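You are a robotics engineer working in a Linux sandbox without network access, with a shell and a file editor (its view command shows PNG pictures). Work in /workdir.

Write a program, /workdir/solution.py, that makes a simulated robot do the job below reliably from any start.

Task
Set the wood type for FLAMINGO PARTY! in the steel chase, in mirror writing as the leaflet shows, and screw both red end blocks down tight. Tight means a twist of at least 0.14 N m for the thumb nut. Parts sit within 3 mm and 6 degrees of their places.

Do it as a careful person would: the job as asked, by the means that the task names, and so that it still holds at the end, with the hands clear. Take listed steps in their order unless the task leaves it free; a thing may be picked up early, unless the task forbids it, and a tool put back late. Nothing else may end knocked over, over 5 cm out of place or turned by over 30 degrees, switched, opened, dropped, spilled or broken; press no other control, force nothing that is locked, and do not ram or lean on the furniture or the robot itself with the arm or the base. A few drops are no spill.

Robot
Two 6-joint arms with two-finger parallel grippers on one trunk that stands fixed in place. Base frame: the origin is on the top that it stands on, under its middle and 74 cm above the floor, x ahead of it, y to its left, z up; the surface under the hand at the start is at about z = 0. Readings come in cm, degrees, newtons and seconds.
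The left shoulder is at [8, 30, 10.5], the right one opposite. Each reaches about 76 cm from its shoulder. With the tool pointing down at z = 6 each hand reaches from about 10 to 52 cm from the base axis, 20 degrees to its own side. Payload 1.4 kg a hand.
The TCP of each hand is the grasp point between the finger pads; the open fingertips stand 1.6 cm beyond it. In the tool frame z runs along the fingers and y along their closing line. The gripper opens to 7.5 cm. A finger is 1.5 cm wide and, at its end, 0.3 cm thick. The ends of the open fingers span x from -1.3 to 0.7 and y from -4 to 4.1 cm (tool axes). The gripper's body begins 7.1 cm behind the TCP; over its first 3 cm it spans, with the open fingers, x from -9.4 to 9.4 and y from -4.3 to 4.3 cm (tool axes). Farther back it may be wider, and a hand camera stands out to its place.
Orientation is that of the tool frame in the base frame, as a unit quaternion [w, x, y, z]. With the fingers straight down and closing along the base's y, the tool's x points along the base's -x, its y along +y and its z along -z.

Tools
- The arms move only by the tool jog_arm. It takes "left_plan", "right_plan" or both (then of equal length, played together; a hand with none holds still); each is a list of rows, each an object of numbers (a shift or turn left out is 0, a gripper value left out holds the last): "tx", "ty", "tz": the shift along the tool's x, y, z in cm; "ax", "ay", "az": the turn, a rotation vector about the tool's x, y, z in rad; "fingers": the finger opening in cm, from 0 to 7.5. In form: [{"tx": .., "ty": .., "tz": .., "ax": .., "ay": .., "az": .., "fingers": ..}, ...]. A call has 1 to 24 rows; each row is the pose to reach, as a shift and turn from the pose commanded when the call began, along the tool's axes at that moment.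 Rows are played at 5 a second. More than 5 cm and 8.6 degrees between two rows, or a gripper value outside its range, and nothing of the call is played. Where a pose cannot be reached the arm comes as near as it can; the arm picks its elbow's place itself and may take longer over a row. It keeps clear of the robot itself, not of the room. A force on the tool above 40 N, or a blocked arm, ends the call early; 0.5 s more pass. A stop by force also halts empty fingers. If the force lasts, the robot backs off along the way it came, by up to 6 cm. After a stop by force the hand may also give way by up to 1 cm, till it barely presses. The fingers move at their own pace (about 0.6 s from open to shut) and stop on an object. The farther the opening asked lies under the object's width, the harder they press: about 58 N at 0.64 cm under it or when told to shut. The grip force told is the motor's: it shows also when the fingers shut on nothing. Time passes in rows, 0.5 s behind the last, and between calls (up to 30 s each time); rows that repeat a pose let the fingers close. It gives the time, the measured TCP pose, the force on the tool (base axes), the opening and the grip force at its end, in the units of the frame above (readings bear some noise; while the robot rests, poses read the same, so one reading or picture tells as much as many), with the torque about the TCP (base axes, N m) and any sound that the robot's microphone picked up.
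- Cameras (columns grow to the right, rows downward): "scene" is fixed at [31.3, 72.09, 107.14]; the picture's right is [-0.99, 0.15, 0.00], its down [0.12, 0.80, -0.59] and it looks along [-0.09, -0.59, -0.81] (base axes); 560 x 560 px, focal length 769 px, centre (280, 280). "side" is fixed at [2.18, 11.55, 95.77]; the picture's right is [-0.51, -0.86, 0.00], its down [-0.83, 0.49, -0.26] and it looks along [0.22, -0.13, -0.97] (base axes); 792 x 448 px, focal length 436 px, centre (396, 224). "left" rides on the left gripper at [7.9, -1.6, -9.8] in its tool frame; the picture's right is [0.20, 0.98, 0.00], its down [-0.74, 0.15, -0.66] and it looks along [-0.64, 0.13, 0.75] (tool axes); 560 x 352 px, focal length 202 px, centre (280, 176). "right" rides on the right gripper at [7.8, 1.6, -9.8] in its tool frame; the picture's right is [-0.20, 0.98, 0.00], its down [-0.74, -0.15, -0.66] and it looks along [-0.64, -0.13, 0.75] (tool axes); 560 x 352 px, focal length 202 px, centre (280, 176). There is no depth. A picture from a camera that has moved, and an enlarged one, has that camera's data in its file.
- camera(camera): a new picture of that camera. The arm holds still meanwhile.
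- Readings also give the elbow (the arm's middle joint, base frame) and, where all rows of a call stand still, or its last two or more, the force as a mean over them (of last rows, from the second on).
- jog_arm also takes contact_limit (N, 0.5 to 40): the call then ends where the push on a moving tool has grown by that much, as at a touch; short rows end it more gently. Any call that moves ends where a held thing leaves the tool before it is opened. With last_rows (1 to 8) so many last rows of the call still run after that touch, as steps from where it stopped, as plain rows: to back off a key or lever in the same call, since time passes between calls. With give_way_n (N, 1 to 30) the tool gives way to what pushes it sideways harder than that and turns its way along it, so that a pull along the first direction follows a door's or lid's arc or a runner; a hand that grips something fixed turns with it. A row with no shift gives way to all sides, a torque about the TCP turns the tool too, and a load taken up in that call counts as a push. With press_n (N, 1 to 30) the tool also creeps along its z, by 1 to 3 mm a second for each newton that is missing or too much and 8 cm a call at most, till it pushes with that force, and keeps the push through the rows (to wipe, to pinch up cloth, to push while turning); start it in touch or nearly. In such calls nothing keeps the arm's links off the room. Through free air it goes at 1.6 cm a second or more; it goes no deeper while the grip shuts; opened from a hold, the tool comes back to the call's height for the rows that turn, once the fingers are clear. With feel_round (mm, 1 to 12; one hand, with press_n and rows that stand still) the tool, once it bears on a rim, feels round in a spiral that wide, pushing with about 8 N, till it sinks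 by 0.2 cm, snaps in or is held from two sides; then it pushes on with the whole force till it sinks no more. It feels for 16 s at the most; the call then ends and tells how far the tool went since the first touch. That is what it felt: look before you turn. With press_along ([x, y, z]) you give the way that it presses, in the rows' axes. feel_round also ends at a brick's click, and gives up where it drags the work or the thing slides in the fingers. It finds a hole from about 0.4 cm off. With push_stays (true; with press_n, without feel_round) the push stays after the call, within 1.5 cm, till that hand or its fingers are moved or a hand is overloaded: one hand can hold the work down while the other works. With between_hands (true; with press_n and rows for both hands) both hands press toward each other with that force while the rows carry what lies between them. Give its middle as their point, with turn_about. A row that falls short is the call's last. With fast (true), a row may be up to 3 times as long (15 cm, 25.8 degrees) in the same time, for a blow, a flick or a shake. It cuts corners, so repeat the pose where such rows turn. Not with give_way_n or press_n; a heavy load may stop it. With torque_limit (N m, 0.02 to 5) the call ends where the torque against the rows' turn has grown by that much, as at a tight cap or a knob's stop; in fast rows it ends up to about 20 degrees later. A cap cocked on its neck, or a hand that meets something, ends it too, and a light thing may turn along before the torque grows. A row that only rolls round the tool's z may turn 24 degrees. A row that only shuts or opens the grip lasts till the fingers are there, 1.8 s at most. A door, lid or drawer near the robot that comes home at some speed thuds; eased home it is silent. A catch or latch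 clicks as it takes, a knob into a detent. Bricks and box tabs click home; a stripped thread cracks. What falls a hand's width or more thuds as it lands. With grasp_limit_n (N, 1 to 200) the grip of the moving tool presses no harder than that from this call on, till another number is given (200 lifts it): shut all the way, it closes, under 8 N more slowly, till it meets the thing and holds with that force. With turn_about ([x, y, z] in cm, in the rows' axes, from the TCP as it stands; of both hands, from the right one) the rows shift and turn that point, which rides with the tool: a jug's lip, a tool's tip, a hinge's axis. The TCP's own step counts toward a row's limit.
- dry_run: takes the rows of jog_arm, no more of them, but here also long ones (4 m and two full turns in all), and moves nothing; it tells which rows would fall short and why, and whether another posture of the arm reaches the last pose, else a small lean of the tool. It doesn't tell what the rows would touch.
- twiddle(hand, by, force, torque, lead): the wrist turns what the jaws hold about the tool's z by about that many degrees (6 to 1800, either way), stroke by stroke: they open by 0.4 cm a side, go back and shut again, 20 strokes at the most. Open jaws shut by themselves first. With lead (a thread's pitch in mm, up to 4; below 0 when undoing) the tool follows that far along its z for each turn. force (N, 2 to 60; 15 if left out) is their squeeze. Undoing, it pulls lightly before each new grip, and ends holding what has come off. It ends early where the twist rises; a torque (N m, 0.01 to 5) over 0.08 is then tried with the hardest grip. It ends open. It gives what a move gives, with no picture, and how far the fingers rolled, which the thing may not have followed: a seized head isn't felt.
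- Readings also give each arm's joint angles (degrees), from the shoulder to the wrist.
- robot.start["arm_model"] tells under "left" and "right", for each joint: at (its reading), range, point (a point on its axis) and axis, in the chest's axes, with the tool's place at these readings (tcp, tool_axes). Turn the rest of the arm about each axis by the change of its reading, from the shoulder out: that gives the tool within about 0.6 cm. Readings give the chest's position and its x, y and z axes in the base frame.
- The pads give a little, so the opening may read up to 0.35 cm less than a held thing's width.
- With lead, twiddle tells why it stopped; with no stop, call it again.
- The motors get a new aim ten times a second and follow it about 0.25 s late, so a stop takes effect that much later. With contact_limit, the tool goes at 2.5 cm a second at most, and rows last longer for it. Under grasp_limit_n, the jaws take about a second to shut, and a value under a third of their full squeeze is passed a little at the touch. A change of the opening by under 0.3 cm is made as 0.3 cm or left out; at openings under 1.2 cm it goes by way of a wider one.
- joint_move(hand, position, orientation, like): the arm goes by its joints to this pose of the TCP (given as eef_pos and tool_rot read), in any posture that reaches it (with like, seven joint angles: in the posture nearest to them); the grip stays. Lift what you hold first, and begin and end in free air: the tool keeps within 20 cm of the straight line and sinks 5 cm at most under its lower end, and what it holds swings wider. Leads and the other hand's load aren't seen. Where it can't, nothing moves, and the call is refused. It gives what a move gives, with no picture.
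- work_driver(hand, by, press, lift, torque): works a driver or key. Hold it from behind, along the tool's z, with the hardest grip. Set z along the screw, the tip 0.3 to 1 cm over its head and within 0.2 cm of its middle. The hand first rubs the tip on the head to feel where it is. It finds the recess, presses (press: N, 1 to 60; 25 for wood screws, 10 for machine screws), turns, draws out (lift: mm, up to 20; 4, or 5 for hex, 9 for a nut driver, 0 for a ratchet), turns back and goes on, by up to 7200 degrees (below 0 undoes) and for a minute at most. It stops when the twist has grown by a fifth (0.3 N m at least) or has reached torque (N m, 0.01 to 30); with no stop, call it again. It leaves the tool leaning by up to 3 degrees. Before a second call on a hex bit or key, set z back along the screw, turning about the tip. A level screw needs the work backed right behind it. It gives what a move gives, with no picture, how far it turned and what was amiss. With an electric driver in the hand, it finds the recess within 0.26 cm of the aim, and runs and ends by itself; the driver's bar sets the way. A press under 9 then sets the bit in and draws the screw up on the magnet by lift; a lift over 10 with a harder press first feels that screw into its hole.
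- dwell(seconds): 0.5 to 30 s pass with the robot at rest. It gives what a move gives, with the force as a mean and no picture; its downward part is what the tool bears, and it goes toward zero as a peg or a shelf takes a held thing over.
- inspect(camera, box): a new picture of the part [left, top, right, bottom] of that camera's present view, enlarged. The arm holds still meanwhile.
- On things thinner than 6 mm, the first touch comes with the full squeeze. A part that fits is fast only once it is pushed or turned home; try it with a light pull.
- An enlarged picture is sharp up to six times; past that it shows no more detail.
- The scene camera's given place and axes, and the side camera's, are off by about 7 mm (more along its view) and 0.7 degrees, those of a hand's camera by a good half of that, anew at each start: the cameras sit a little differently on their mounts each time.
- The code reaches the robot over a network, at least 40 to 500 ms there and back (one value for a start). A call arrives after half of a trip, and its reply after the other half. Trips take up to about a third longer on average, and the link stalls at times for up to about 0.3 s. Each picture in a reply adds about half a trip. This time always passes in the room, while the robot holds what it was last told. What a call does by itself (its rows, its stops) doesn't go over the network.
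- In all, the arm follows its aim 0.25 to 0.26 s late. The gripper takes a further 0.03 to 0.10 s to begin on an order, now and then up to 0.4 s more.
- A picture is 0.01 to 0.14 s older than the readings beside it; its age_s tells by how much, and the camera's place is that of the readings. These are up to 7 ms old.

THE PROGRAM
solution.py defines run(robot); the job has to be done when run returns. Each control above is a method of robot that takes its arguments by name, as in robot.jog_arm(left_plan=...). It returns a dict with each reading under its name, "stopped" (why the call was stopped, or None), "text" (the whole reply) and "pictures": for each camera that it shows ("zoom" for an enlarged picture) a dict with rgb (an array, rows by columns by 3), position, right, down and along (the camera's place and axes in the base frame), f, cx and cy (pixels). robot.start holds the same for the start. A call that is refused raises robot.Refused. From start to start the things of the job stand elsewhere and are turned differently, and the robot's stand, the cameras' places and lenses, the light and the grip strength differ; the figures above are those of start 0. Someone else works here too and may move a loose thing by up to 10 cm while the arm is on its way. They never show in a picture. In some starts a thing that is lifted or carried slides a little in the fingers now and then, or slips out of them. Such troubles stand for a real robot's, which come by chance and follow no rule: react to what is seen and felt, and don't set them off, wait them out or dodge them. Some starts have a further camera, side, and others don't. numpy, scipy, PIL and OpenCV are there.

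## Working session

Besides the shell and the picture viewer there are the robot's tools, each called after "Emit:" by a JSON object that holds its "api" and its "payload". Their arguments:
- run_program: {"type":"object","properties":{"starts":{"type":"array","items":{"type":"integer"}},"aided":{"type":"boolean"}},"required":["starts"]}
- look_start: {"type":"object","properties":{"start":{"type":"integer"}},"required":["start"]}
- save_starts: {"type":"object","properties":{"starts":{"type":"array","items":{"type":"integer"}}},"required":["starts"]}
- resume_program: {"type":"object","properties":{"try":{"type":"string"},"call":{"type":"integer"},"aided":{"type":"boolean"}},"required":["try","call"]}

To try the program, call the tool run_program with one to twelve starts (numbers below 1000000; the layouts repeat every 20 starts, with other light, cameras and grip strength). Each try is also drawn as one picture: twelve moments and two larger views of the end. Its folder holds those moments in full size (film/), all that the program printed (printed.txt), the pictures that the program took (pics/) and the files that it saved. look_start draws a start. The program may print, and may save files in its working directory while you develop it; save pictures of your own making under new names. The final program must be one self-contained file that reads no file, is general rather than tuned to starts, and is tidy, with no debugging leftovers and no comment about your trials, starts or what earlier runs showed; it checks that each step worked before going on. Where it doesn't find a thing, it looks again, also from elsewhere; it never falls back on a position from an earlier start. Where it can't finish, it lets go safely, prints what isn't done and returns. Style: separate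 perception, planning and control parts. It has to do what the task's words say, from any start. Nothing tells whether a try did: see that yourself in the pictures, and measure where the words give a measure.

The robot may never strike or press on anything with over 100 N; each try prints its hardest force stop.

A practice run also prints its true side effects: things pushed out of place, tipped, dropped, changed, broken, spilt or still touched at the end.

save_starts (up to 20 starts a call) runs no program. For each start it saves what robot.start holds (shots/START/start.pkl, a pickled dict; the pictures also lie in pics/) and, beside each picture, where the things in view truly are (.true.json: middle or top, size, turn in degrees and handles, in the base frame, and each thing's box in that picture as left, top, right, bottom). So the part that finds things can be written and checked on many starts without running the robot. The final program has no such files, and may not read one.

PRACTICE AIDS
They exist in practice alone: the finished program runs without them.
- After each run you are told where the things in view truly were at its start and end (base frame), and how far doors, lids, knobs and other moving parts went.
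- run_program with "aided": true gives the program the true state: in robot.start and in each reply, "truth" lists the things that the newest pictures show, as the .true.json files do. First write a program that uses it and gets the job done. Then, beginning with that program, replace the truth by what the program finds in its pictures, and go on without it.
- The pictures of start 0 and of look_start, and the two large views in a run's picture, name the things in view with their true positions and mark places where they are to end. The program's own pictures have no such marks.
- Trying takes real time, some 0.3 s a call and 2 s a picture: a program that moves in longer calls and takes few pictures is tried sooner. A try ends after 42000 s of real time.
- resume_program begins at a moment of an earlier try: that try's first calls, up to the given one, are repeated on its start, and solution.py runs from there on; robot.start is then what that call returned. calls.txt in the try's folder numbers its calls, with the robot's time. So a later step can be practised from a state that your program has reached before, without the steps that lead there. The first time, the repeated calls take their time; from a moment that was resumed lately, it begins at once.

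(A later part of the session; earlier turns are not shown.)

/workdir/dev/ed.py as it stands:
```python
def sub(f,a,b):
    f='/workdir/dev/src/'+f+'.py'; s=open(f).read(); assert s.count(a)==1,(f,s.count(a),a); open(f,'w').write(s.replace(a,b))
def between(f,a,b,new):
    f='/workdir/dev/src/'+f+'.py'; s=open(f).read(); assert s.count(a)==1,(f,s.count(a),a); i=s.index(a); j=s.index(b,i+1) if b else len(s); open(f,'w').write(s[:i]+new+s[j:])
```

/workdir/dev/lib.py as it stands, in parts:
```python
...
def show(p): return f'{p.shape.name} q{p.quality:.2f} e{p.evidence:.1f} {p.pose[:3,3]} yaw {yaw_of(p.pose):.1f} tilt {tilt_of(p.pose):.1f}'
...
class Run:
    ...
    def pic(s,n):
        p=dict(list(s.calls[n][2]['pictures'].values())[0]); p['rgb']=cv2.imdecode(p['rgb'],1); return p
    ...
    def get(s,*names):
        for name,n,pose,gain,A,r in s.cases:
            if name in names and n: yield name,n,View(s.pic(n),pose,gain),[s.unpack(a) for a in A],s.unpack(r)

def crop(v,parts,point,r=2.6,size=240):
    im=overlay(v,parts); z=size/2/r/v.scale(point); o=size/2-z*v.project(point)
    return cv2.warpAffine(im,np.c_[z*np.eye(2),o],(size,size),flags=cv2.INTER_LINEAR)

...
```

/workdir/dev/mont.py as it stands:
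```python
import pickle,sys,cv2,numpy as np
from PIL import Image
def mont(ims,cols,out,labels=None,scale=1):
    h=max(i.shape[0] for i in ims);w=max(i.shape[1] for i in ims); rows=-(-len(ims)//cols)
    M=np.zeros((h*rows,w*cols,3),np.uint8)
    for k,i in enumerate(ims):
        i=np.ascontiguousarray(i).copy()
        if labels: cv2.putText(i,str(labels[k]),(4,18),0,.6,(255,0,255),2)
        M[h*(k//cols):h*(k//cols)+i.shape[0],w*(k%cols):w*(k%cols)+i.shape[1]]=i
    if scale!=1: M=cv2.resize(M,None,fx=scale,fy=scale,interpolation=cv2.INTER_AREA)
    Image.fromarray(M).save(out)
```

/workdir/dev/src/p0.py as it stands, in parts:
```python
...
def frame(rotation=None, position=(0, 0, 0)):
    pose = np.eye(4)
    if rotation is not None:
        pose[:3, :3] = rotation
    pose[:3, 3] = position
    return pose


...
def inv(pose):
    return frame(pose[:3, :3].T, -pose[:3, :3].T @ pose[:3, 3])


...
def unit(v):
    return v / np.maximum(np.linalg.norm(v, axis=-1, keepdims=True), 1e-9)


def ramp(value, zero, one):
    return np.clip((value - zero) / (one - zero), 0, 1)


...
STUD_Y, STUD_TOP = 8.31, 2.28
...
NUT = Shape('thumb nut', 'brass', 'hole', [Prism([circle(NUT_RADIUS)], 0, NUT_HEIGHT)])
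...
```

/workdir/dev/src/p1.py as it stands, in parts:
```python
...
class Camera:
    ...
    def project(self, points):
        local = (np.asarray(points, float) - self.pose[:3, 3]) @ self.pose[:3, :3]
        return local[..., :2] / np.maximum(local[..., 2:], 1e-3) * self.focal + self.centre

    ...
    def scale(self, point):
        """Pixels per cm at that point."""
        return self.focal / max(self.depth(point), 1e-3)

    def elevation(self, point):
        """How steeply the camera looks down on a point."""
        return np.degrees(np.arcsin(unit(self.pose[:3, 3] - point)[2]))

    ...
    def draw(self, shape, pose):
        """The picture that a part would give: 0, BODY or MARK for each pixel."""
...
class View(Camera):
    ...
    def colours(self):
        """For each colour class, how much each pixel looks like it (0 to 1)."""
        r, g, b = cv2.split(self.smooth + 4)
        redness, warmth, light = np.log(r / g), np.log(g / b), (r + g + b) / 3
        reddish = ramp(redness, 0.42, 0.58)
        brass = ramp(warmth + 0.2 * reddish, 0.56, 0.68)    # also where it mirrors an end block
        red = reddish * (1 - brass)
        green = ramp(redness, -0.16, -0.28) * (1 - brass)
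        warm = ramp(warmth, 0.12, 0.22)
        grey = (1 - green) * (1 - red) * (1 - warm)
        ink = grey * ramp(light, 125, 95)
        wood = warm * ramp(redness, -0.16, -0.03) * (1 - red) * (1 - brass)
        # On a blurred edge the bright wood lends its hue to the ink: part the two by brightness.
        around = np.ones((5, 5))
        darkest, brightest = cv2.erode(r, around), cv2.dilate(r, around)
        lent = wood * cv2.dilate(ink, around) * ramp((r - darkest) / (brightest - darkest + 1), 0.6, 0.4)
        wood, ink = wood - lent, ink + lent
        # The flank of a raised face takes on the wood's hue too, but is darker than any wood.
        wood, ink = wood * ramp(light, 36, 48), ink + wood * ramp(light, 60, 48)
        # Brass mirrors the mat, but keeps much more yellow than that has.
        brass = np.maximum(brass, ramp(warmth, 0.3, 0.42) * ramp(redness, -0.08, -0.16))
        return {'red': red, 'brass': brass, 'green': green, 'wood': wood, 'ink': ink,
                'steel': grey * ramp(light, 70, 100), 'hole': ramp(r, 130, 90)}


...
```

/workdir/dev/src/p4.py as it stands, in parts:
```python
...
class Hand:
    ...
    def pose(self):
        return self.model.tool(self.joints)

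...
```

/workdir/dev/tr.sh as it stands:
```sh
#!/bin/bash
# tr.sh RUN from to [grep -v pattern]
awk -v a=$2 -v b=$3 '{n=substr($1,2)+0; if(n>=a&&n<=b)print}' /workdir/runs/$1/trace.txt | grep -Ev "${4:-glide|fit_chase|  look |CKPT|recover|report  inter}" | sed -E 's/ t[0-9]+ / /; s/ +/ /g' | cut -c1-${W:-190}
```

```bash
cd /workdir/dev; W=170 ./tr.sh 019_start9 488 600 'fit_chase|CKPT|  look |recover|grip|find '; 
```

```text
#488 glide left [6.02 9.05 6.16 y-89.5 t19.8] err [-0.13 0.03 0.22] [ 0.2 -0.5 -0.1] F [-1. 0.7 0.8] w 4.50
#490 identify -> <end block q0.94 [6.00 10.97 -0.00 y0.0 t0.5]>
#491 glide left [6.00 9.05 3.99 y-90.0 t19.5] err [-0.03 -0.04 0.38] [-0.1 -0.4 -0.1] F [ 0.5 -0.4 0.3] w 4.00
#492 glide left [6.00 9.05 3.99 y-90.0 t19.5] err [-0.13 0.02 -0.22] [ 0.2 -0.1 -0.2] F [-0.3 0.6 -0.8] w 4.00
#493 glide left [6.00 9.05 3.99 y-90.0 t19.5] err [-0.02 -0.03 -0.12] [0.2 0.3 0.1] F [0.8 0. 1.1] w 4.00
#494 glide left [6.00 9.05 2.64 y-90.0 t19.5] err [ 0.04 0.05 -0.23] [ 0. 0.2 -0.1] F [-0.4 0.7 0.7] w 4.00
#495 glide left [6.00 9.05 2.64 y-90.0 t19.5] err [-0.07 0.07 -0.47] [ 0.1 0.3 -0.1] F [0. 0. 0.1] w 4.00
#496 glide left [6.00 9.05 2.64 y-90.0 t19.5] err [-0.05 -0.04 -0.19] [0.3 0.2 0.1] F [ 2.3 -1.7 0. ] w 4.00
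#497 glide left [6.00 9.05 2.64 y-90.0 t19.5] err [ 0.03 0.14 -0.16] [0.2 0.1 0.1] F [ 0.9 -0.2 -0.4] w 4.00
#498 glide left [6.00 9.05 2.64 y-90.0 t19.5] err [-0.12 -0.09 -0.08] [ 0.1 -0. -0.2] F [ 2. -0.9 0. ] w 4.00
#500 glide left [6.00 9.05 6.17 y-90.0 t19.5] err [-0.05 0.1 -0.1 ] [0.1 0.2 0.1] F [-0.7 -0.8 -0.6] w 2.50
#500 fetch end block [2.70 8.31 0.42 y0.0 t0.0] -> None
#502 glide left [-2.36 6.50 6.08 y-90.0 t19.9] err [-0.13 -0.1 0.19] [-0. 0.2 -0.1] F [ 1.1 -0.4 -0.1] w 2.50
#504 fit_held -> <end block q0.87 [-2.33 8.26 3.56 y-0.1 t0.2]>
#505 glide left [-2.40 6.75 5.23 y-89.8 t19.5] err [-0.01 0.05 0.05] [-0.1 0.3 0. ] F [ 0.5 -0.3 0.3] w 2.50
#506 glide left [-2.40 6.75 3.98 y-89.8 t19.5] err [-0.12 -0.06 0.19] [-0.4 -0.1 0. ] F [ 1.1 -0.3 0. ] w 2.50
#509 fit_held -> <end block q0.88 [-2.40 8.34 1.60 y0.1 t0.9]>
#509 onto_stud [2.70 8.36 0.42 y0.0 t0.0] -> True
#510 glide left [-2.40 6.72 2.98 y-89.9 t19.4] err [-0.05 0.05 0.68] [-0.6 -0.5 0.2] F [ 0.8 -0.2 6.7] w 2.50
#511 glide left [-2.40 6.72 2.98 y-89.9 t19.4] err [0. 0.09 0.75] [-0.7 -0.5 0.1] F [ 1. -0.7 6. ] w 2.50
#512 glide left [-2.40 6.72 2.98 y-89.9 t19.4] err [-0.09 0.02 0.57] [-0.5 -0.5 -0.3] F [0.7 0. 1.2] w 2.50
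#512 thread_on [2.70 8.31 0.42 y0.0 t0.0] -> False
#513 glide left [-2.49 6.74 6.55 y-90.3 t19.9] err [-0.07 0.01 0.08] [-0.2 -0.3 -0.2] F [ 0.5 0.8 -0.7] w 2.50
#515 glide left [-2.40 6.72 6.06 y-89.9 t19.4] err [-0.03 0.11 0.23] [-0.2 -0.1 -0.1] F [-0.6 -0.1 -0.1] w 2.50
#517 fit_held -> <end block q0.86 [-2.43 8.41 3.74 y-0.6 t0.2]>
#518 glide left [-2.38 6.90 5.25 y-89.7 t19.6] err [-0.01 -0.05 0.24] [-0.4 -0.2 0.2] F [-0.2 -0.3 1.3] w 2.50
#519 glide left [-2.38 6.90 5.25 y-89.7 t19.6] err [-0.17 0.27 -0.26] [0.6 0.3 0.1] F [ 0. -0.6 -0.7] w 2.50
#520 glide left [-2.38 6.90 5.25 y-89.7 t19.6] err [ 0.06 -0.02 -0.11] [0.2 0.2 0.1] F [-0.5 -0.2 -0.4] w 2.50
#521 glide left [-2.38 6.90 5.25 y-89.7 t19.6] err [ 0.04 -0.03 -0.18] [-0. 0.2 0. ] F [ 0.8 -0.1 -1. ] w 2.50
#522 glide left [-2.38 6.90 5.25 y-89.7 t19.6] err [-0.13 0.04 -0.23] [ 0.3 0.1 -0.4] F [ 0.3 0.2 -0.3] w 2.50
#523 glide left [-2.38 6.90 4.00 y-89.7 t19.6] err [ 0.1 -0.01 0.65] [-0.2 -0. 0.1] F [-0.1 0.1 7.6] w 2.50
#526 fit_held -> <end block q0.87 [-2.22 8.56 2.10 y0.0 t0.8]>
#527 glide left [-2.28 6.86 5.09 y-89.7 t20.2] err [-0.12 0.04 -0.11] [ 0. 0.1 -0.1] F [ 1.1 -0.3 -0.3] w 2.50
#528 glide left [-2.39 6.91 5.25 y-89.7 t19.5] err [-0.08 0.06 0.02] [-0.2 -0.4 -0.1] F [-0.9 1.8 -1.5] w 2.50
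#529 glide left [-2.39 6.91 4.00 y-89.7 t19.5] err [-0.01 0.05 0.64] [-0.5 -0.2 0.1] F [0.2 0.1 5.5] w 2.50
#532 fit_held -> <end block q0.88 [-2.33 8.66 2.08 y-0.1 t0.8]>
#533 glide left [-2.39 6.97 5.08 y-89.7 t20.0] err [-0.13 0.06 -0.05] [ 0. 0.3 -0. ] F [ 0.1 -0.4 -0.6] w 2.50
#534 glide left [-2.40 6.91 5.25 y-89.6 t19.2] err [-0.02 -0.03 0.17] [-0.4 -0.2 -0.2] F [-1.5 1.7 -0.7] w 2.50
#535 glide left [-2.40 6.91 5.25 y-89.6 t19.2] err [ 0.02 -0.02 -0.14] [ 0.3 -0. 0.1] F [ 0. -0.4 -0.2] w 2.50
#536 glide left [-2.40 6.91 5.25 y-89.6 t19.2] err [-0.03 0.18 -0.27] [ 0.5 0.2 -0. ] F [ 0.1 -1. 0.1] w 2.50
#537 glide left [-2.40 6.91 5.25 y-89.6 t19.2] err [-0.11 -0.08 -0.13] [0.2 0.2 0.2] F [ 0.4 0.5 -0.8] w 2.50
#538 glide left [-2.40 6.91 5.25 y-89.6 t19.2] err [0.06 0.02 0.04] [-0.3 -0.2 0.5] F [-0.8 -0.6 -0.2] w 2.50
#539 glide left [-2.40 6.91 4.00 y-89.6 t19.2] err [-0.11 -0.15 0.65] [-0.3 -0.2 -0. ] F [-0.4 0.5 4.2] w 2.50
#542 fit_held -> <end block q0.88 [-2.28 8.54 2.08 y0.2 t0.5]>
#543 glide left [-2.34 6.84 5.07 y-89.4 t19.7] err [-0.14 0.08 -0.1 ] [0.2 0.3 0.1] F [-0.3 0.5 -1. ] w 2.50
#543 onto_stud [2.70 8.46 0.42 y0.0 t0.0] -> False
#543 thread_on [2.70 8.41 0.42 y0.0 t0.0] -> False
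#544 glide left [-2.48 6.93 6.47 y-89.3 t19.4] err [-0.11 0.05 -0.1 ] [-0.2 -0.3 -0. ] F [-0.8 0.8 -0.9] w 2.50
#546 glide left [-2.41 6.77 6.08 y-89.6 t19.4] err [-0.15 0.12 0.17] [-0.1 -0. -0. ] F [0. 0. 0.6] w 2.50
#548 fit_held -> <end block q0.89 [-2.42 8.61 3.67 y-0.1 t0.3]>
#549 glide left [-2.24 6.80 5.26 y-87.5 t19.5] err [-0.04 0.04 0.28] [-0.4 -0.2 0. ] F [-0.5 0.2 0.3] w 2.50
#550 glide left [-2.24 6.80 5.26 y-87.5 t19.5] err [-0.02 -0.12 -0.22] [0.1 0. 0.1] F [ 0. 0.4 -0.6] w 2.50
#551 glide left [-2.24 6.80 5.26 y-87.5 t19.5] err [ 0. 0.05 -0.18] [0.3 0.2 0.1] F [0.3 0.3 0.5] w 2.50
#552 glide left [-2.24 6.80 5.26 y-87.5 t19.5] err [-0.08 0.06 -0.15] [ 0.3 0.2 -0.1] F [0.8 0.4 0.4] w 2.50
#553 glide left [-2.24 6.80 5.26 y-87.5 t19.5] err [-0.12 0.1 -0.04] [-0.1 0.2 0.2] F [ 0. -0.5 0.9] w 2.50
#554 glide left [-2.24 6.80 4.01 y-87.5 t19.5] err [-0.12 0. 0.62] [ 0.1 -0.2 -0. ] F [-0.5 -0.3 4.8] w 2.50
#557 fit_held -> <end block q0.88 [-2.30 8.50 2.09 y2.0 t0.4]>
#558 glide left [-2.31 6.80 5.08 y-87.5 t19.5] err [-0.01 0. -0.03] [ 0. 0.3 -0.1] F [ 0. -0.4 -1.4] w 2.50
#559 glide left [-2.23 6.82 5.27 y-87.6 t19.4] err [-0.01 0.02 0.02] [-0.2 0.1 -0.2] F [-0.9 1.1 0.8] w 2.50
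#560 glide left [-2.23 6.82 4.02 y-87.6 t19.4] err [-0.13 -0.17 0.06] [-0.3 0.1 -0.1] F [-0.2 -0.8 0.8] w 2.50
#563 fit_held -> <end block q0.88 [-2.26 8.26 1.48 y2.0 t0.6]>
#563 onto_stud [2.82 8.36 0.42 y2.0 t0.0] -> True
#564 glide left [-2.24 6.78 3.01 y-87.5 t19.5] err [-0.01 0.03 0.61] [-0.2 -0.1 0.1] F [-1.3 0.6 9.7] w 2.50
#565 glide left [-2.24 6.78 3.01 y-87.5 t19.5] err [-0.12 -0.09 0.69] [-0.4 -0.2 -0.3] F [0. 0.1 4.6] w 2.50
#566 glide left [-2.24 6.78 3.01 y-87.5 t19.5] err [-0.1 0.01 0.3 ] [-0.3 -0. -1.4] F [ 0.2 -0.3 3.4] w 2.50
#566 thread_on [2.82 8.31 0.42 y2.0 t0.0] -> True
#569 glide left [-2.42 6.67 6.35 y-89.1 t20.0] err [ 0.12 0.04 -0.15] [-0.1 -0.1 0. ] F [ 0.9 0. -0.5] w 3.50
#569 bring_to_seat [2.70 8.31 0.42 y0.0 t0.0] -> None
#571 fit_seated -> <end block q0.80 [-2.37 8.55 0.35 y1.1 t1.8]>
#571 check_seat end block -> <end block q0.80 [-2.37 8.55 0.35 y1.1 t1.8]>
#571 install end block [2.70 8.31 0.42 y0.0 t0.0] -> None
#572 glide left [-2.35 6.63 6.64 y-89.2 t20.1] err [ 0.01 -0.01 -0.17] [ 0. 0.2 -0. ] F [-0.9 0. -1.2] w 3.50
#573 glide left [-6.02 39.00 11.10 y11.2 t0.0] err [-0.07 0.04 -0.04] [-0. -0.2 -0.2] F [ 0.2 -0.9 -1.3] w 3.50
#574 choose_grasp end block [-2.70 8.31 0.42 y0.0 t0.0] -> (G(right c2.4 d1 o4.0 [6.03 0.22 2.64 y90.4 t10.3]) <end block q0.91 [6.01 2.95 -0.02 y0.4 t0.3]>)
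#576 glide right [6.03 0.22 6.18 y90.4 t10.3] err [0.01 0.27 0.22] [ 0.5 -0.7 0.1] F [ 0.8 1.3 -0.1] w 4.47
#578 identify -> <end block q0.93 [5.99 2.99 -0.00 y-0.1 t0.0]>
#579 glide right [5.98 0.28 4.08 y89.9 t10.0] err [-0.07 0.03 0.19] [ 0.3 -0.1 0. ] F [-0.2 -0.4 0.5] w 3.98
#580 glide right [5.98 0.28 2.68 y89.9 t10.0] err [-0.02 -0.11 0.29] [ 0.1 -0.2 -0.3] F [-0.3 0.5 0.8] w 3.98
#581 glide right [5.98 0.28 2.68 y89.9 t10.0] err [-0.01 0.16 -0.15] [0.1 0.2 0.1] F [-0.7 -0.9 -0.2] w 3.98
#582 glide right [5.98 0.28 2.68 y89.9 t10.0] err [ 0.09 -0.03 -0.34] [-0.3 -0.2 0. ] F [ 0.8 0.7 -0.1] w 3.98
#583 glide right [5.98 0.28 2.68 y89.9 t10.0] err [-0.05 -0.11 -0.26] [-0.4 0.2 0.1] F [ 0.7 0.1 -0.4] w 3.98
#584 glide right [5.98 0.28 2.68 y89.9 t10.0] err [-0.05 -0.06 -0.21] [-0. 0.4 -0.1] F [ 0.2 0.4 -0.4] w 3.98
#586 glide right [5.98 0.28 6.18 y89.9 t10.0] err [ 0.03 -0.04 -0.01] [-0.2 0.1 -0.4] F [-0.4 0. -0.7] w 2.50
#586 fetch end block [-2.70 8.31 0.42 y0.0 t0.0] -> None
#586 bring_to_seat RAISED Interrupted("the end block doesn't go into its place as it is held")
#589 glide right [6.00 6.38 5.96 y90.0 t10.0] err [-0.11 0.26 0.35] [ 0.4 -0.1 -0.3] F [-1.8 -0.9 0.2] w 2.50
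#591 fit_held -> <end block q0.88 [5.92 9.49 3.76 y-0.0 t1.1]>
#592 glide right [5.92 6.36 2.32 y89.8 t9.1] err [0.16 0.16 0.18] [ 0.2 -0.4 0. ] F [0.7 1.2 1.4] w 2.50
#595 glide right [6.04 6.56 6.50 y89.8 t9.3] err [-0.04 0.11 0.45] [ 0.4 -0.4 -0. ] F [-1.7 -1.3 -0.9] w 4.00
#595 put_aside [-2.70 8.31 0.42 y0.0 t0.0] -> None
#597 glide right [-10.45 -39.00 11.10 y-34.3 t0.0] err [0.27 0.1 0.13] [-0.3 -0.6 0.1] F [ 1.3 -0.7 -0.4] w 4.00
#598 choose_grasp end block [-2.70 8.31 0.42 y0.0 t0.0] -> (G(left c2.1 d1 o4.0 [6.00 7.25 2.65 y-90.0 t20.0]) <end block q1.00 [6.00 9.15 0.00 y0.0 t0.0]>)
#599 glide left [6.00 7.25 6.15 y-90.0 t20.0] err [-0.04 0.11 0.2 ] [-0.2 -0.4 0.2] F [-0.7 1.2 -1.2] w 4.50
```

```bash
cd /workdir/dev; grep -E "recognise |identify|RAISED" ../runs/019_start9/trace.txt | awk '{n=substr($1,2)+0; if(n>640)print}' | cut -c1-150 | head -30; cat > t38.py <<'E'
from lib import *
R=Run('019_start9'); ims=[]
for name,n,v,A,r in R.get('recognise'):
    if n>900 and A[1]=='brass': print(n,show(r),A[2],v.elevation(A[2])); ims.append(np.vstack([crop(v,[],A[2],2.5,260),crop(v,[r],A[2],2.5,260)]))
cv2.imwrite('/tmp/a.png',np.hstack(ims[:6])[...,::-1])
E
python t38.py
```

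```text
#647 t930 identify -> <thumb nut q0.83 [9.89 2.37 -0.00 y1.5 t0.0]>
#719 t1026 recognise -> <thumb nut q0.87 [-1.69 7.96 0.42 y1.6 t0.0]>
#763 t1084 recognise -> <O? q0.50 [-0.71 2.83 0.33 y3.2 t4.4]>
#764 t1084 recognise -> <Y? q0.69 [-6.49 1.25 0.90 y-5.2 t4.1]>
#764 t1084 recognise -> <P? q0.41 [-7.20 -6.21 0.82 y-2.6 t4.8]>
#765 t1084 recognise -> <end block? q0.34 [-5.20 6.20 1.25 y-141.5 t3.8]>
#765 t1084 recognise -> <end block? q-0.53 [-0.13 7.54 0.13 y-5.6 t3.7]>
#765 t1084 recognise -> <thumb nut? q0.90 [0.61 6.89 0.86 y-137.8 t34.9]>
#766 t1084 check_seat RAISED Interrupted("the thumb nut isn't in its place")
#770 t1098 recognise -> <P? q0.34 [-6.69 -1.89 1.31 y118.4 t7.8]>
#771 t1098 recognise -> <G? q0.53 [-1.04 1.09 0.48 y-1.6 t1.7]>
#771 t1098 recognise -> <F? q0.09 [-6.82 -4.34 1.09 y-96.6 t3.9]>
#772 t1098 recognise -> <T? q0.43 [-6.30 2.76 0.82 y-5.8 t4.2]>
#772 t1098 recognise -> <O? q0.14 [-1.34 -1.91 1.08 y176.7 t6.6]>
#772 t1098 recognise -> <end block? q-0.35 [-5.74 8.52 1.05 y-5.3 t10.9]>
#772 t1098 recognise -> <end block? q0.13 [-0.14 7.48 0.66 y-6.5 t1.2]>
#773 t1098 identify -> <thumb nut q0.83 [0.04 7.22 1.90 y-138.0 t39.0]>
#780 t1115 fetch RAISED Interrupted("the fingers didn't shut on the thumb nut")
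#787 t1123 recognise -> <G? q0.52 [-1.06 1.12 0.48 y-1.8 t1.2]>
#788 t1123 recognise -> <R? q0.53 [-6.84 -1.78 1.16 y-7.8 t4.9]>
#788 t1123 recognise -> <R? q0.28 [-1.34 -1.78 0.41 y176.6 t4.4]>
#788 t1123 recognise -> <M? q0.20 [-7.03 -3.75 1.44 y-9.3 t7.2]>
#788 t1123 recognise -> <T? q0.45 [-6.32 3.11 1.07 y-6.0 t7.3]>
#789 t1123 recognise -> <end block? q-0.52 [-5.73 8.50 1.27 y-5.2 t18.1]>
#789 t1123 recognise -> <end block? q-0.53 [-0.09 7.21 0.41 y-5.4 t4.0]>
#790 t1123 recognise -> <thumb nut? q0.90 [-0.30 7.57 1.82 y53.6 t2.0]>
#790 t1123 identify -> <thumb nut? q0.90 [-0.30 7.57 1.82 y53.6 t2.0]>
#790 t1123 fetch RAISED Interrupted('the thumb nut needs another grasp')
#796 t1143 recognise -> <balloon q0.84 [-6.20 3.58 0.70 y-7.2 t5.8]>
#796 t1143 recognise -> <R? q0.35 [-1.06 -0.16 0.30 y-171.7 t3.3]>
946 thumb nut q0.39 e0.0 [15.05 -3.07 -0.12] yaw 94.3 tilt 38.1 [14.75 -3.    0.7 ] 36.982085202723674
949 thumb nut q0.46 e0.0 [15.23 -2.76 -0.09] yaw -2.0 tilt 28.0 [15.  -2.5  0.7] 44.43766757384531
959 thumb nut q0.49 e0.0 [15.44 -2.82 -0.41] yaw -7.6 tilt 34.3 [15.  -3.   0.7] 45.4289714056699
```

View /tmp/a.png

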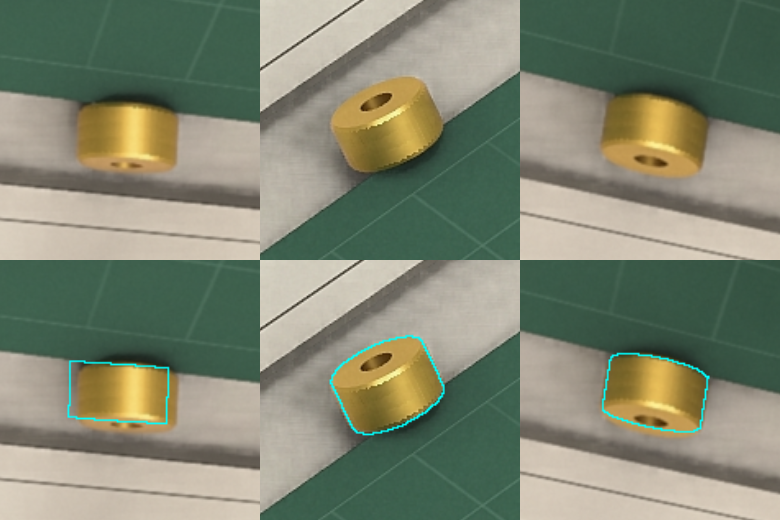

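```bash
cd /workdir/dev; cat > t38.py <<'E'
from lib import *
R=Run('019_start9'); ims=[]
for name,n,v,A,r in R.get('recognise'):
    if n in(949,959) and A[1]=='brass':
        z=260/5/v.scale(A[2]); o=130-z*v.project(A[2]); M=np.c_[z*np.eye(2),o]
        W=lambda x:cv2.warpAffine(x,M,(260,260))
        rr,g,b=cv2.split(v.smooth+4); red,warm=np.log(rr/g),np.log(g/b)
        ims.append(np.hstack([np.uint8(W(v.rgb).clip(0,255))]+[np.uint8(np.dstack([W(x)]*3).clip(0,1)*255) for x in (v.colours['brass'],v.colours['wood'],red+0.5,warm)]))
        m=v.draw(r.shape,r.pose)>0; print(v.gain,np.percentile(red[m],[5,25,50,75,95]),np.percentile(warm[m],[5,25,50,75,95]))
cv2.imwrite('/tmp/a.png',np.vstack(ims)[...,::-1])
# wood statistics
for run in ('019_start9','019_start8','019_start6','019_start4','013_start1','013_start3','013_start18','013_start7'):
    R=Run(run); a=[];bb=[]
    for name,n,v,A,r in R.get('identify'):
        rr,g,b=cv2.split(v.smooth+4); m=cv2.erode(np.uint8(v.draw(r.shape,r.pose)==1),np.ones((7,7)))>0
        if r.quality<0.7: continue
        (a if r.shape.body=='wood' else bb if r.shape is NUT else []).append(np.c_[np.log(rr/g)[m],np.log(g/b)[m]][::7])
    for nm,x in (('wood',a),('brass',bb)):
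        if x: x=np.vstack(x); print(run,nm,'red',np.percentile(x[:,0],[1,10,50,90,99]),'warm',np.percentile(x[:,1],[1,10,25,50,90,99]))
E
python t38.py
```

```text
[1.04 1.07 1.09] [0.08 0.14 0.16 0.18 0.19] [0.44 0.61 0.71 0.77 0.83]
[1.12 1.18 1.24] [0.07 0.13 0.15 0.17 0.19] [0.51 0.6  0.71 0.77 0.81]
019_start9 wood red [0.05 0.06 0.09 0.13 0.15] warm [0.26 0.29 0.32 0.35 0.39 0.43]
019_start9 brass red [-0.25  0.13  0.17  0.34  0.84] warm [0.54 0.67 0.69 0.76 0.97 2.64]
019_start8 wood red [0.07 0.09 0.11 0.14 0.16] warm [0.26 0.29 0.31 0.34 0.39 0.42]
019_start8 brass red [-0.24 -0.16  0.19  0.22  0.22] warm [0.66 0.73 0.75 0.77 0.91 1.33]
019_start6 wood red [0.08 0.09 0.12 0.14 0.17] warm [0.26 0.3  0.32 0.35 0.4  0.43]
019_start4 wood red [0.05 0.08 0.1  0.13 0.15] warm [0.25 0.29 0.32 0.35 0.4  0.44]
013_start1 wood red [0.06 0.08 0.1  0.13 0.15] warm [0.25 0.28 0.31 0.34 0.4  0.46]
013_start1 brass red [-0.32 -0.19  0.16  0.19  0.2 ] warm [0.63 0.73 0.75 0.77 0.94 1.34]
013_start3 wood red [0.06 0.08 0.11 0.14 0.16] warm [0.26 0.3  0.32 0.35 0.4  0.44]
013_start3 brass red [-0.42 -0.2   0.17  0.2   0.21] warm [0.63 0.73 0.75 0.76 0.9  1.23]
013_start18 wood red [0.06 0.08 0.11 0.13 0.15] warm [0.26 0.3  0.32 0.35 0.4  0.42]
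013_start18 brass red [-0.41 -0.24  0.15  0.16  0.17] warm [0.64 0.73 0.75 0.77 0.92 1.22]
013_start7 wood red [0.05 0.07 0.1  0.12 0.14] warm [0.26 0.3  0.32 0.34 0.4  0.44]
```

View /tmp/a.png

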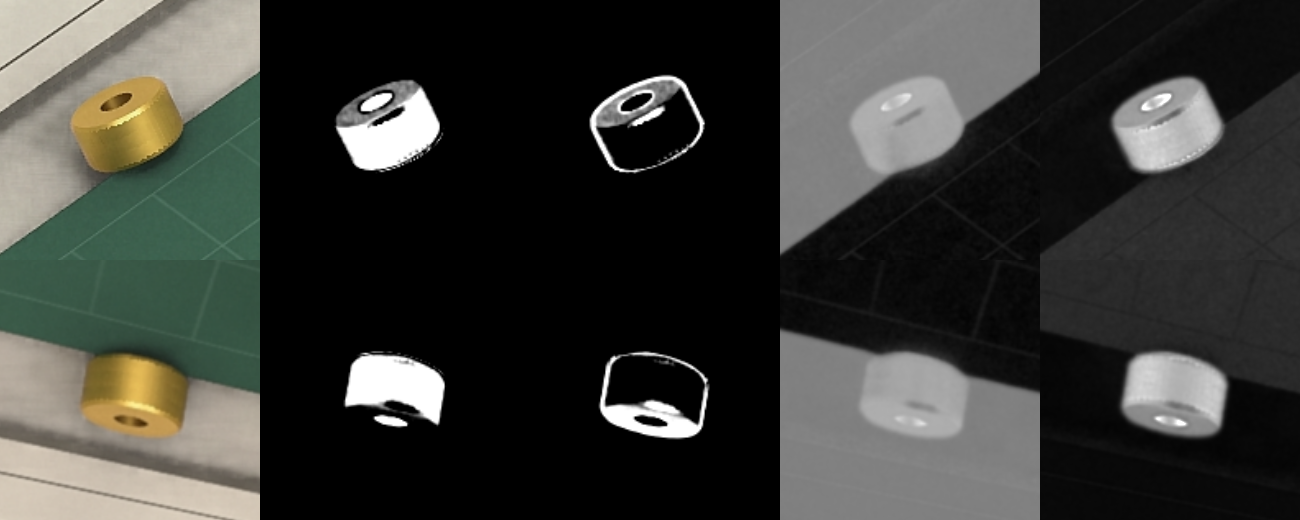

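```bash
cd /workdir/dev; python - <<'E'
from ed import *
sub('p1','ramp(warmth + 0.2 * reddish, 0.56, 0.68)','ramp(warmth + 0.13 * reddish, 0.49, 0.58)')
E
W=150 ./tr.sh 019_start9 655 762 'CKPT|recover|find |glide|jog_arm|grip|  look left V1' | cut -c1-150 | head -70
```

```text
#656 fetch thumb nut [2.70 8.31 1.32 y0.0 t0.0] -> None
#659 look right V1 [-2.32 8.36 5.46 y80.0 t0.4]
#659 fit_chase -> [-5.10 0.14 -0.00 y-0.3 t0.0]
#660 fit_held -> <thumb nut q0.77 [-2.31 8.21 3.45 y80.0 t0.9]>
#668 look right V1 [-2.38 8.68 3.83 y80.0 t0.2]
#668 fit_chase -> [-5.11 0.14 -0.00 y-0.3 t0.0]
#669 fit_held -> <thumb nut q0.81 [-2.36 8.50 1.84 y80.0 t0.6]>
#669 onto_stud [2.70 8.31 1.32 y80.0 t0.0] -> True
#672 bring_to_seat [2.70 8.31 1.32 y0.0 t0.0] -> None
#673 look right V1 [-2.28 8.85 6.92 y80.0 t1.3]
#673 fit_chase -> [-5.11 0.15 -0.00 y-0.2 t0.0]
#674 fit_seated -> <thumb nut q0.84 [-2.37 8.47 1.86 y79.4 t1.5]>
#674 check_seat thumb nut 0.51 -> <thumb nut q0.84 [-2.37 8.47 1.86 y79.4 t1.5]>
#713 fit_chase -> [-5.13 0.14 -0.00 y-0.2 t0.0]
#714 fit_seated -> <thumb nut q0.48 [-2.39 8.43 1.90 y79.8 t1.2]>
#718 fit_chase -> [-5.09 0.13 -0.00 y-0.0 t0.0]
#719 recognise -> <thumb nut q0.87 [-1.69 7.96 0.42 y1.6 t0.0]>
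#719 look_at [-2.39 8.43 1.32] -> True
#720 fit_seated -> <thumb nut q0.72 [-2.36 8.45 1.86 y80.1 t1.1]>
#720 check_seat thumb nut 0.54 -> <thumb nut q0.72 [-2.36 8.45 1.86 y80.1 t1.1]>
#757 fit_chase -> None
#758 fit_seated -> <thumb nut q-1.00 [-2.39 8.44 1.86 y80.0 t0.0]>
#762 fit_chase -> None
```

```bash
cd /workdir/dev; cat > t39.py <<'E'
from lib import *
for run in sys.argv[1:]:
    R=Run(run); chase=None; print(run)
    for name,n,v,A,r in R.get('fit_chase','fit_held','fit_seated'):
        if name=='fit_chase':
            if r is not None: chase=r
            continue
        if r.shape.body=='wood': continue
        def rel(pose):
            L=inv(chase)@pose; return np.r_[L[0,3]-2.7*np.sign(L[0,3]),L[1,3]-STUD_Y,L[2,3]]
        q=rel(r.pose)
        if np.abs(q[:2]).max()>1: continue
        cam=v.pose[:3,3]; p=r.pose[:3,3]; on=cam+(p-cam)*(STUD_TOP-cam[2])/(p[2]-cam[2])
        if name=='fit_held': print(' ',n,name,r.shape.name[:3],'q%.2f'%r.quality,q,'ray',unit(p-cam),*(('on top:',rel(frame(position=on))[:2]) if 2<q[2]<2.6 else ()))
        elif r.shape is not NUT: print(' ',n,name,r.shape.name[:3],'q%.2f'%r.quality,q)
E
python t39.py 019_start8 019_start9
```

```text
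019_start8
  525 fit_held end q0.90 [0.32 0.1  3.27] ray [ 0.15 -0.7  -0.7 ]
  532 fit_held end q0.91 [-0.03 -0.06  1.72] ray [ 0.14 -0.7  -0.7 ]
  538 fit_seated end q0.81 [0.05 0.2  0.47]
  552 fit_held end q0.89 [-0.19 -0.04  3.1 ] ray [ 0.09  0.73 -0.68]
  559 fit_held end q0.70 [-0.02  0.09  1.65] ray [ 0.1   0.74 -0.66]
  565 fit_seated end q0.47 [-0.03 -0.06  0.62]
  580 fit_held thu q0.77 [ 0.34 -0.39  3.56] ray [ 0.37  0.42 -0.83]
  589 fit_held thu q0.81 [0.02 0.23 2.22] ray [ 0.38  0.43 -0.82] on top: [-0.01  0.2 ]
  597 fit_held thu q0.77 [-0.11  0.16  2.23] ray [ 0.37  0.44 -0.82] on top: [-0.14  0.13]
  603 fit_held thu q0.81 [0.01 0.05 1.85] ray [ 0.37  0.42 -0.83]
  759 fit_held thu q0.85 [ 0.36 -0.68  3.88] ray [ 0.66 -0.39 -0.64]
  768 fit_held thu q0.83 [-0.09 -0.02  2.16] ray [ 0.65 -0.39 -0.66] on top: [-0.21  0.05]
  774 fit_held thu q0.83 [ 0.01 -0.12  2.15] ray [ 0.65 -0.39 -0.65] on top: [-0.12 -0.05]
  780 fit_held thu q0.83 [ 0.12 -0.05  1.8 ] ray [ 0.65 -0.39 -0.65]
019_start9
  504 fit_held end q0.87 [ 0.03 -0.21  3.56] ray [ 0.11 -0.72 -0.68]
  509 fit_held end q0.88 [-0.03 -0.14  1.6 ] ray [ 0.12 -0.73 -0.67]
  517 fit_held end q0.86 [-0.09 -0.07  3.74] ray [ 0.11 -0.73 -0.68]
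  526 fit_held end q0.87 [0.14 0.07 2.1 ] ray [ 0.12 -0.73 -0.67] on top: [0.1  0.27]
  532 fit_held end q0.88 [0.03 0.18 2.08] ray [ 0.12 -0.73 -0.67] on top: [-0.01  0.39]
  542 fit_held end q0.88 [0.07 0.06 2.08] ray [ 0.13 -0.72 -0.68] on top: [0.04 0.28]
  548 fit_held end q0.89 [-0.05  0.14  3.67] ray [ 0.12 -0.72 -0.68]
  557 fit_held end q0.88 [0.06 0.02 2.09] ray [ 0.15 -0.72 -0.68] on top: [0.02 0.22]
  563 fit_held end q0.88 [ 0.11 -0.22  1.48] ray [ 0.15 -0.72 -0.68]
  571 fit_seated end q0.80 [-0.01  0.08  0.35]
  610 fit_held end q0.89 [-0.02  0.04  3.23] ray [ 0.11 -0.73 -0.68]
  617 fit_held end q0.86 [ 0.14 -0.09  2.03] ray [ 0.14 -0.71 -0.69] on top: [0.09 0.17]
  625 fit_held end q0.89 [-0.04 -0.05  2.07] ray [ 0.13 -0.71 -0.69] on top: [-0.08  0.16]
  634 fit_held end q0.89 [ 0.09 -0.19  1.58] ray [ 0.13 -0.72 -0.68]
  640 fit_seated end q0.80 [-0.02  0.05  0.31]
  660 fit_held thu q0.77 [ 0.05 -0.23  3.45] ray [ 0.23  0.51 -0.83]
  669 fit_held thu q0.81 [0.   0.06 1.84] ray [ 0.24  0.51 -0.83]
  807 fit_held thu q0.73 [-0.02  0.05  2.01] ray [ 0.52 -0.3  -0.8 ] on top: [-0.2   0.15]
  816 fit_held thu q0.76 [0.01 0.02 1.86] ray [ 0.51 -0.35 -0.78]
```

```bash
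cd /workdir/dev; W=150 ./tr.sh 019_start9 672 762 'CKPT|recover|find |fit_chase' | grep -vE "glide.*w (2.8|2.7)" | cut -c1-130 | head -60
```

```text
#672 bring_to_seat [2.70 8.31 1.32 y0.0 t0.0] -> None
#673 look right V1 [-2.28 8.85 6.92 y80.0 t1.3]
#674 fit_seated -> <thumb nut q0.84 [-2.37 8.47 1.86 y79.4 t1.5]>
#674 check_seat thumb nut 0.51 -> <thumb nut q0.84 [-2.37 8.47 1.86 y79.4 t1.5]>
#683 grip left 0 w 0.00 [-2.88 8.70 4.34 y56.1 t0.7]
#684 grip left 2.80 w 2.77 [-2.13 8.17 4.37 y56.2 t1.7]
#692 grip left 0 w 0.00 [-2.88 8.76 4.32 y55.9 t0.7]
#693 grip left 2.80 w 2.77 [-3.66 9.26 4.42 y55.7 t2.7]
#701 grip left 0 w 0.00 [-2.69 8.69 4.35 y57.0 t0.4]
#702 grip left 2.80 w 2.80 [-1.73 8.02 4.39 y57.1 t2.3]
#710 grip left 0 w 0.00 [-2.91 8.78 4.34 y55.9 t0.7]
#711 grip left 2.80 w 2.80 [-3.59 9.29 4.42 y55.2 t2.6]
#713 look left V1 [-3.43 9.24 4.60 y55.5 t2.1]
#714 fit_seated -> <thumb nut q0.48 [-2.39 8.43 1.90 y79.8 t1.2]>
#717 glide left [-2.33 8.37 11.60 y-43.6 t0.0] err [-0.9 1.24 -1.57] [ 5.4 3.2 -1. ] F [-1.8 1.3 -1.3] w 7.47
#718 look left V1 [-3.29 9.76 9.77 y-44.6 t6.8]
#719 recognise -> <thumb nut q0.87 [-1.69 7.96 0.42 y1.6 t0.0]>
#719 look_at [-2.39 8.43 1.32] -> True
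#720 fit_seated -> <thumb nut q0.72 [-2.36 8.45 1.86 y80.1 t1.1]>
#720 check_seat thumb nut 0.54 -> <thumb nut q0.72 [-2.36 8.45 1.86 y80.1 t1.1]>
#727 grip left 0 w 0.00 [-1.45 8.15 4.34 y57.1 t1.6]
#728 grip left 2.80 w 2.77 [-2.44 8.87 4.37 y57.1 t1.6]
#736 grip left 0 w 0.00 [-1.71 7.84 4.19 y56.5 t2.7]
#737 grip left 2.80 w 2.80 [-2.64 8.43 4.19 y56.2 t0.9]
#745 grip left 0 w 0.00 [-1.62 7.87 3.89 y56.4 t1.9]
#746 grip left 2.80 w 2.77 [-2.74 8.67 3.96 y56.3 t1.4]
#754 grip left 0 w 0.00 [-1.80 7.75 4.21 y56.4 t2.2]
#755 grip left 2.80 w 2.80 [-2.67 8.36 4.24 y56.2 t1.1]
#757 look left V1 [-2.93 8.37 4.56 y56.1 t1.3]
#758 fit_seated -> <thumb nut q-1.00 [-2.39 8.44 1.86 y80.0 t0.0]>
#761 glide left [-2.32 8.38 11.60 y-43.6 t0.0] err [-0.65 0.79 -1.03] [ 3.4 2.7 -0. ] F [-0.3 1. -0.1] w 7.45
#762 look left V1 [-3.05 9.24 10.31 y-43.4 t4.7]
```

```bash
cd /workdir/dev; cat > t40.py <<'E'
from lib import *
R=Run('019_start9'); ims=[]
for name,n,v,A,r in R.get('fit_seated'):
    if 670<n<770: ims.append(crop(v,[r],A[1][:3,3],3,300))
ims=ims[:5]; 
cv2.imwrite('/tmp/a.png',np.vstack([np.hstack(ims),cv2.resize(np.hstack([R.pic(n)['rgb'] for n in (713,757,762)]),(300*len(ims),314))])[...,::-1])
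E
python t40.py
```

```text
(no output)
```

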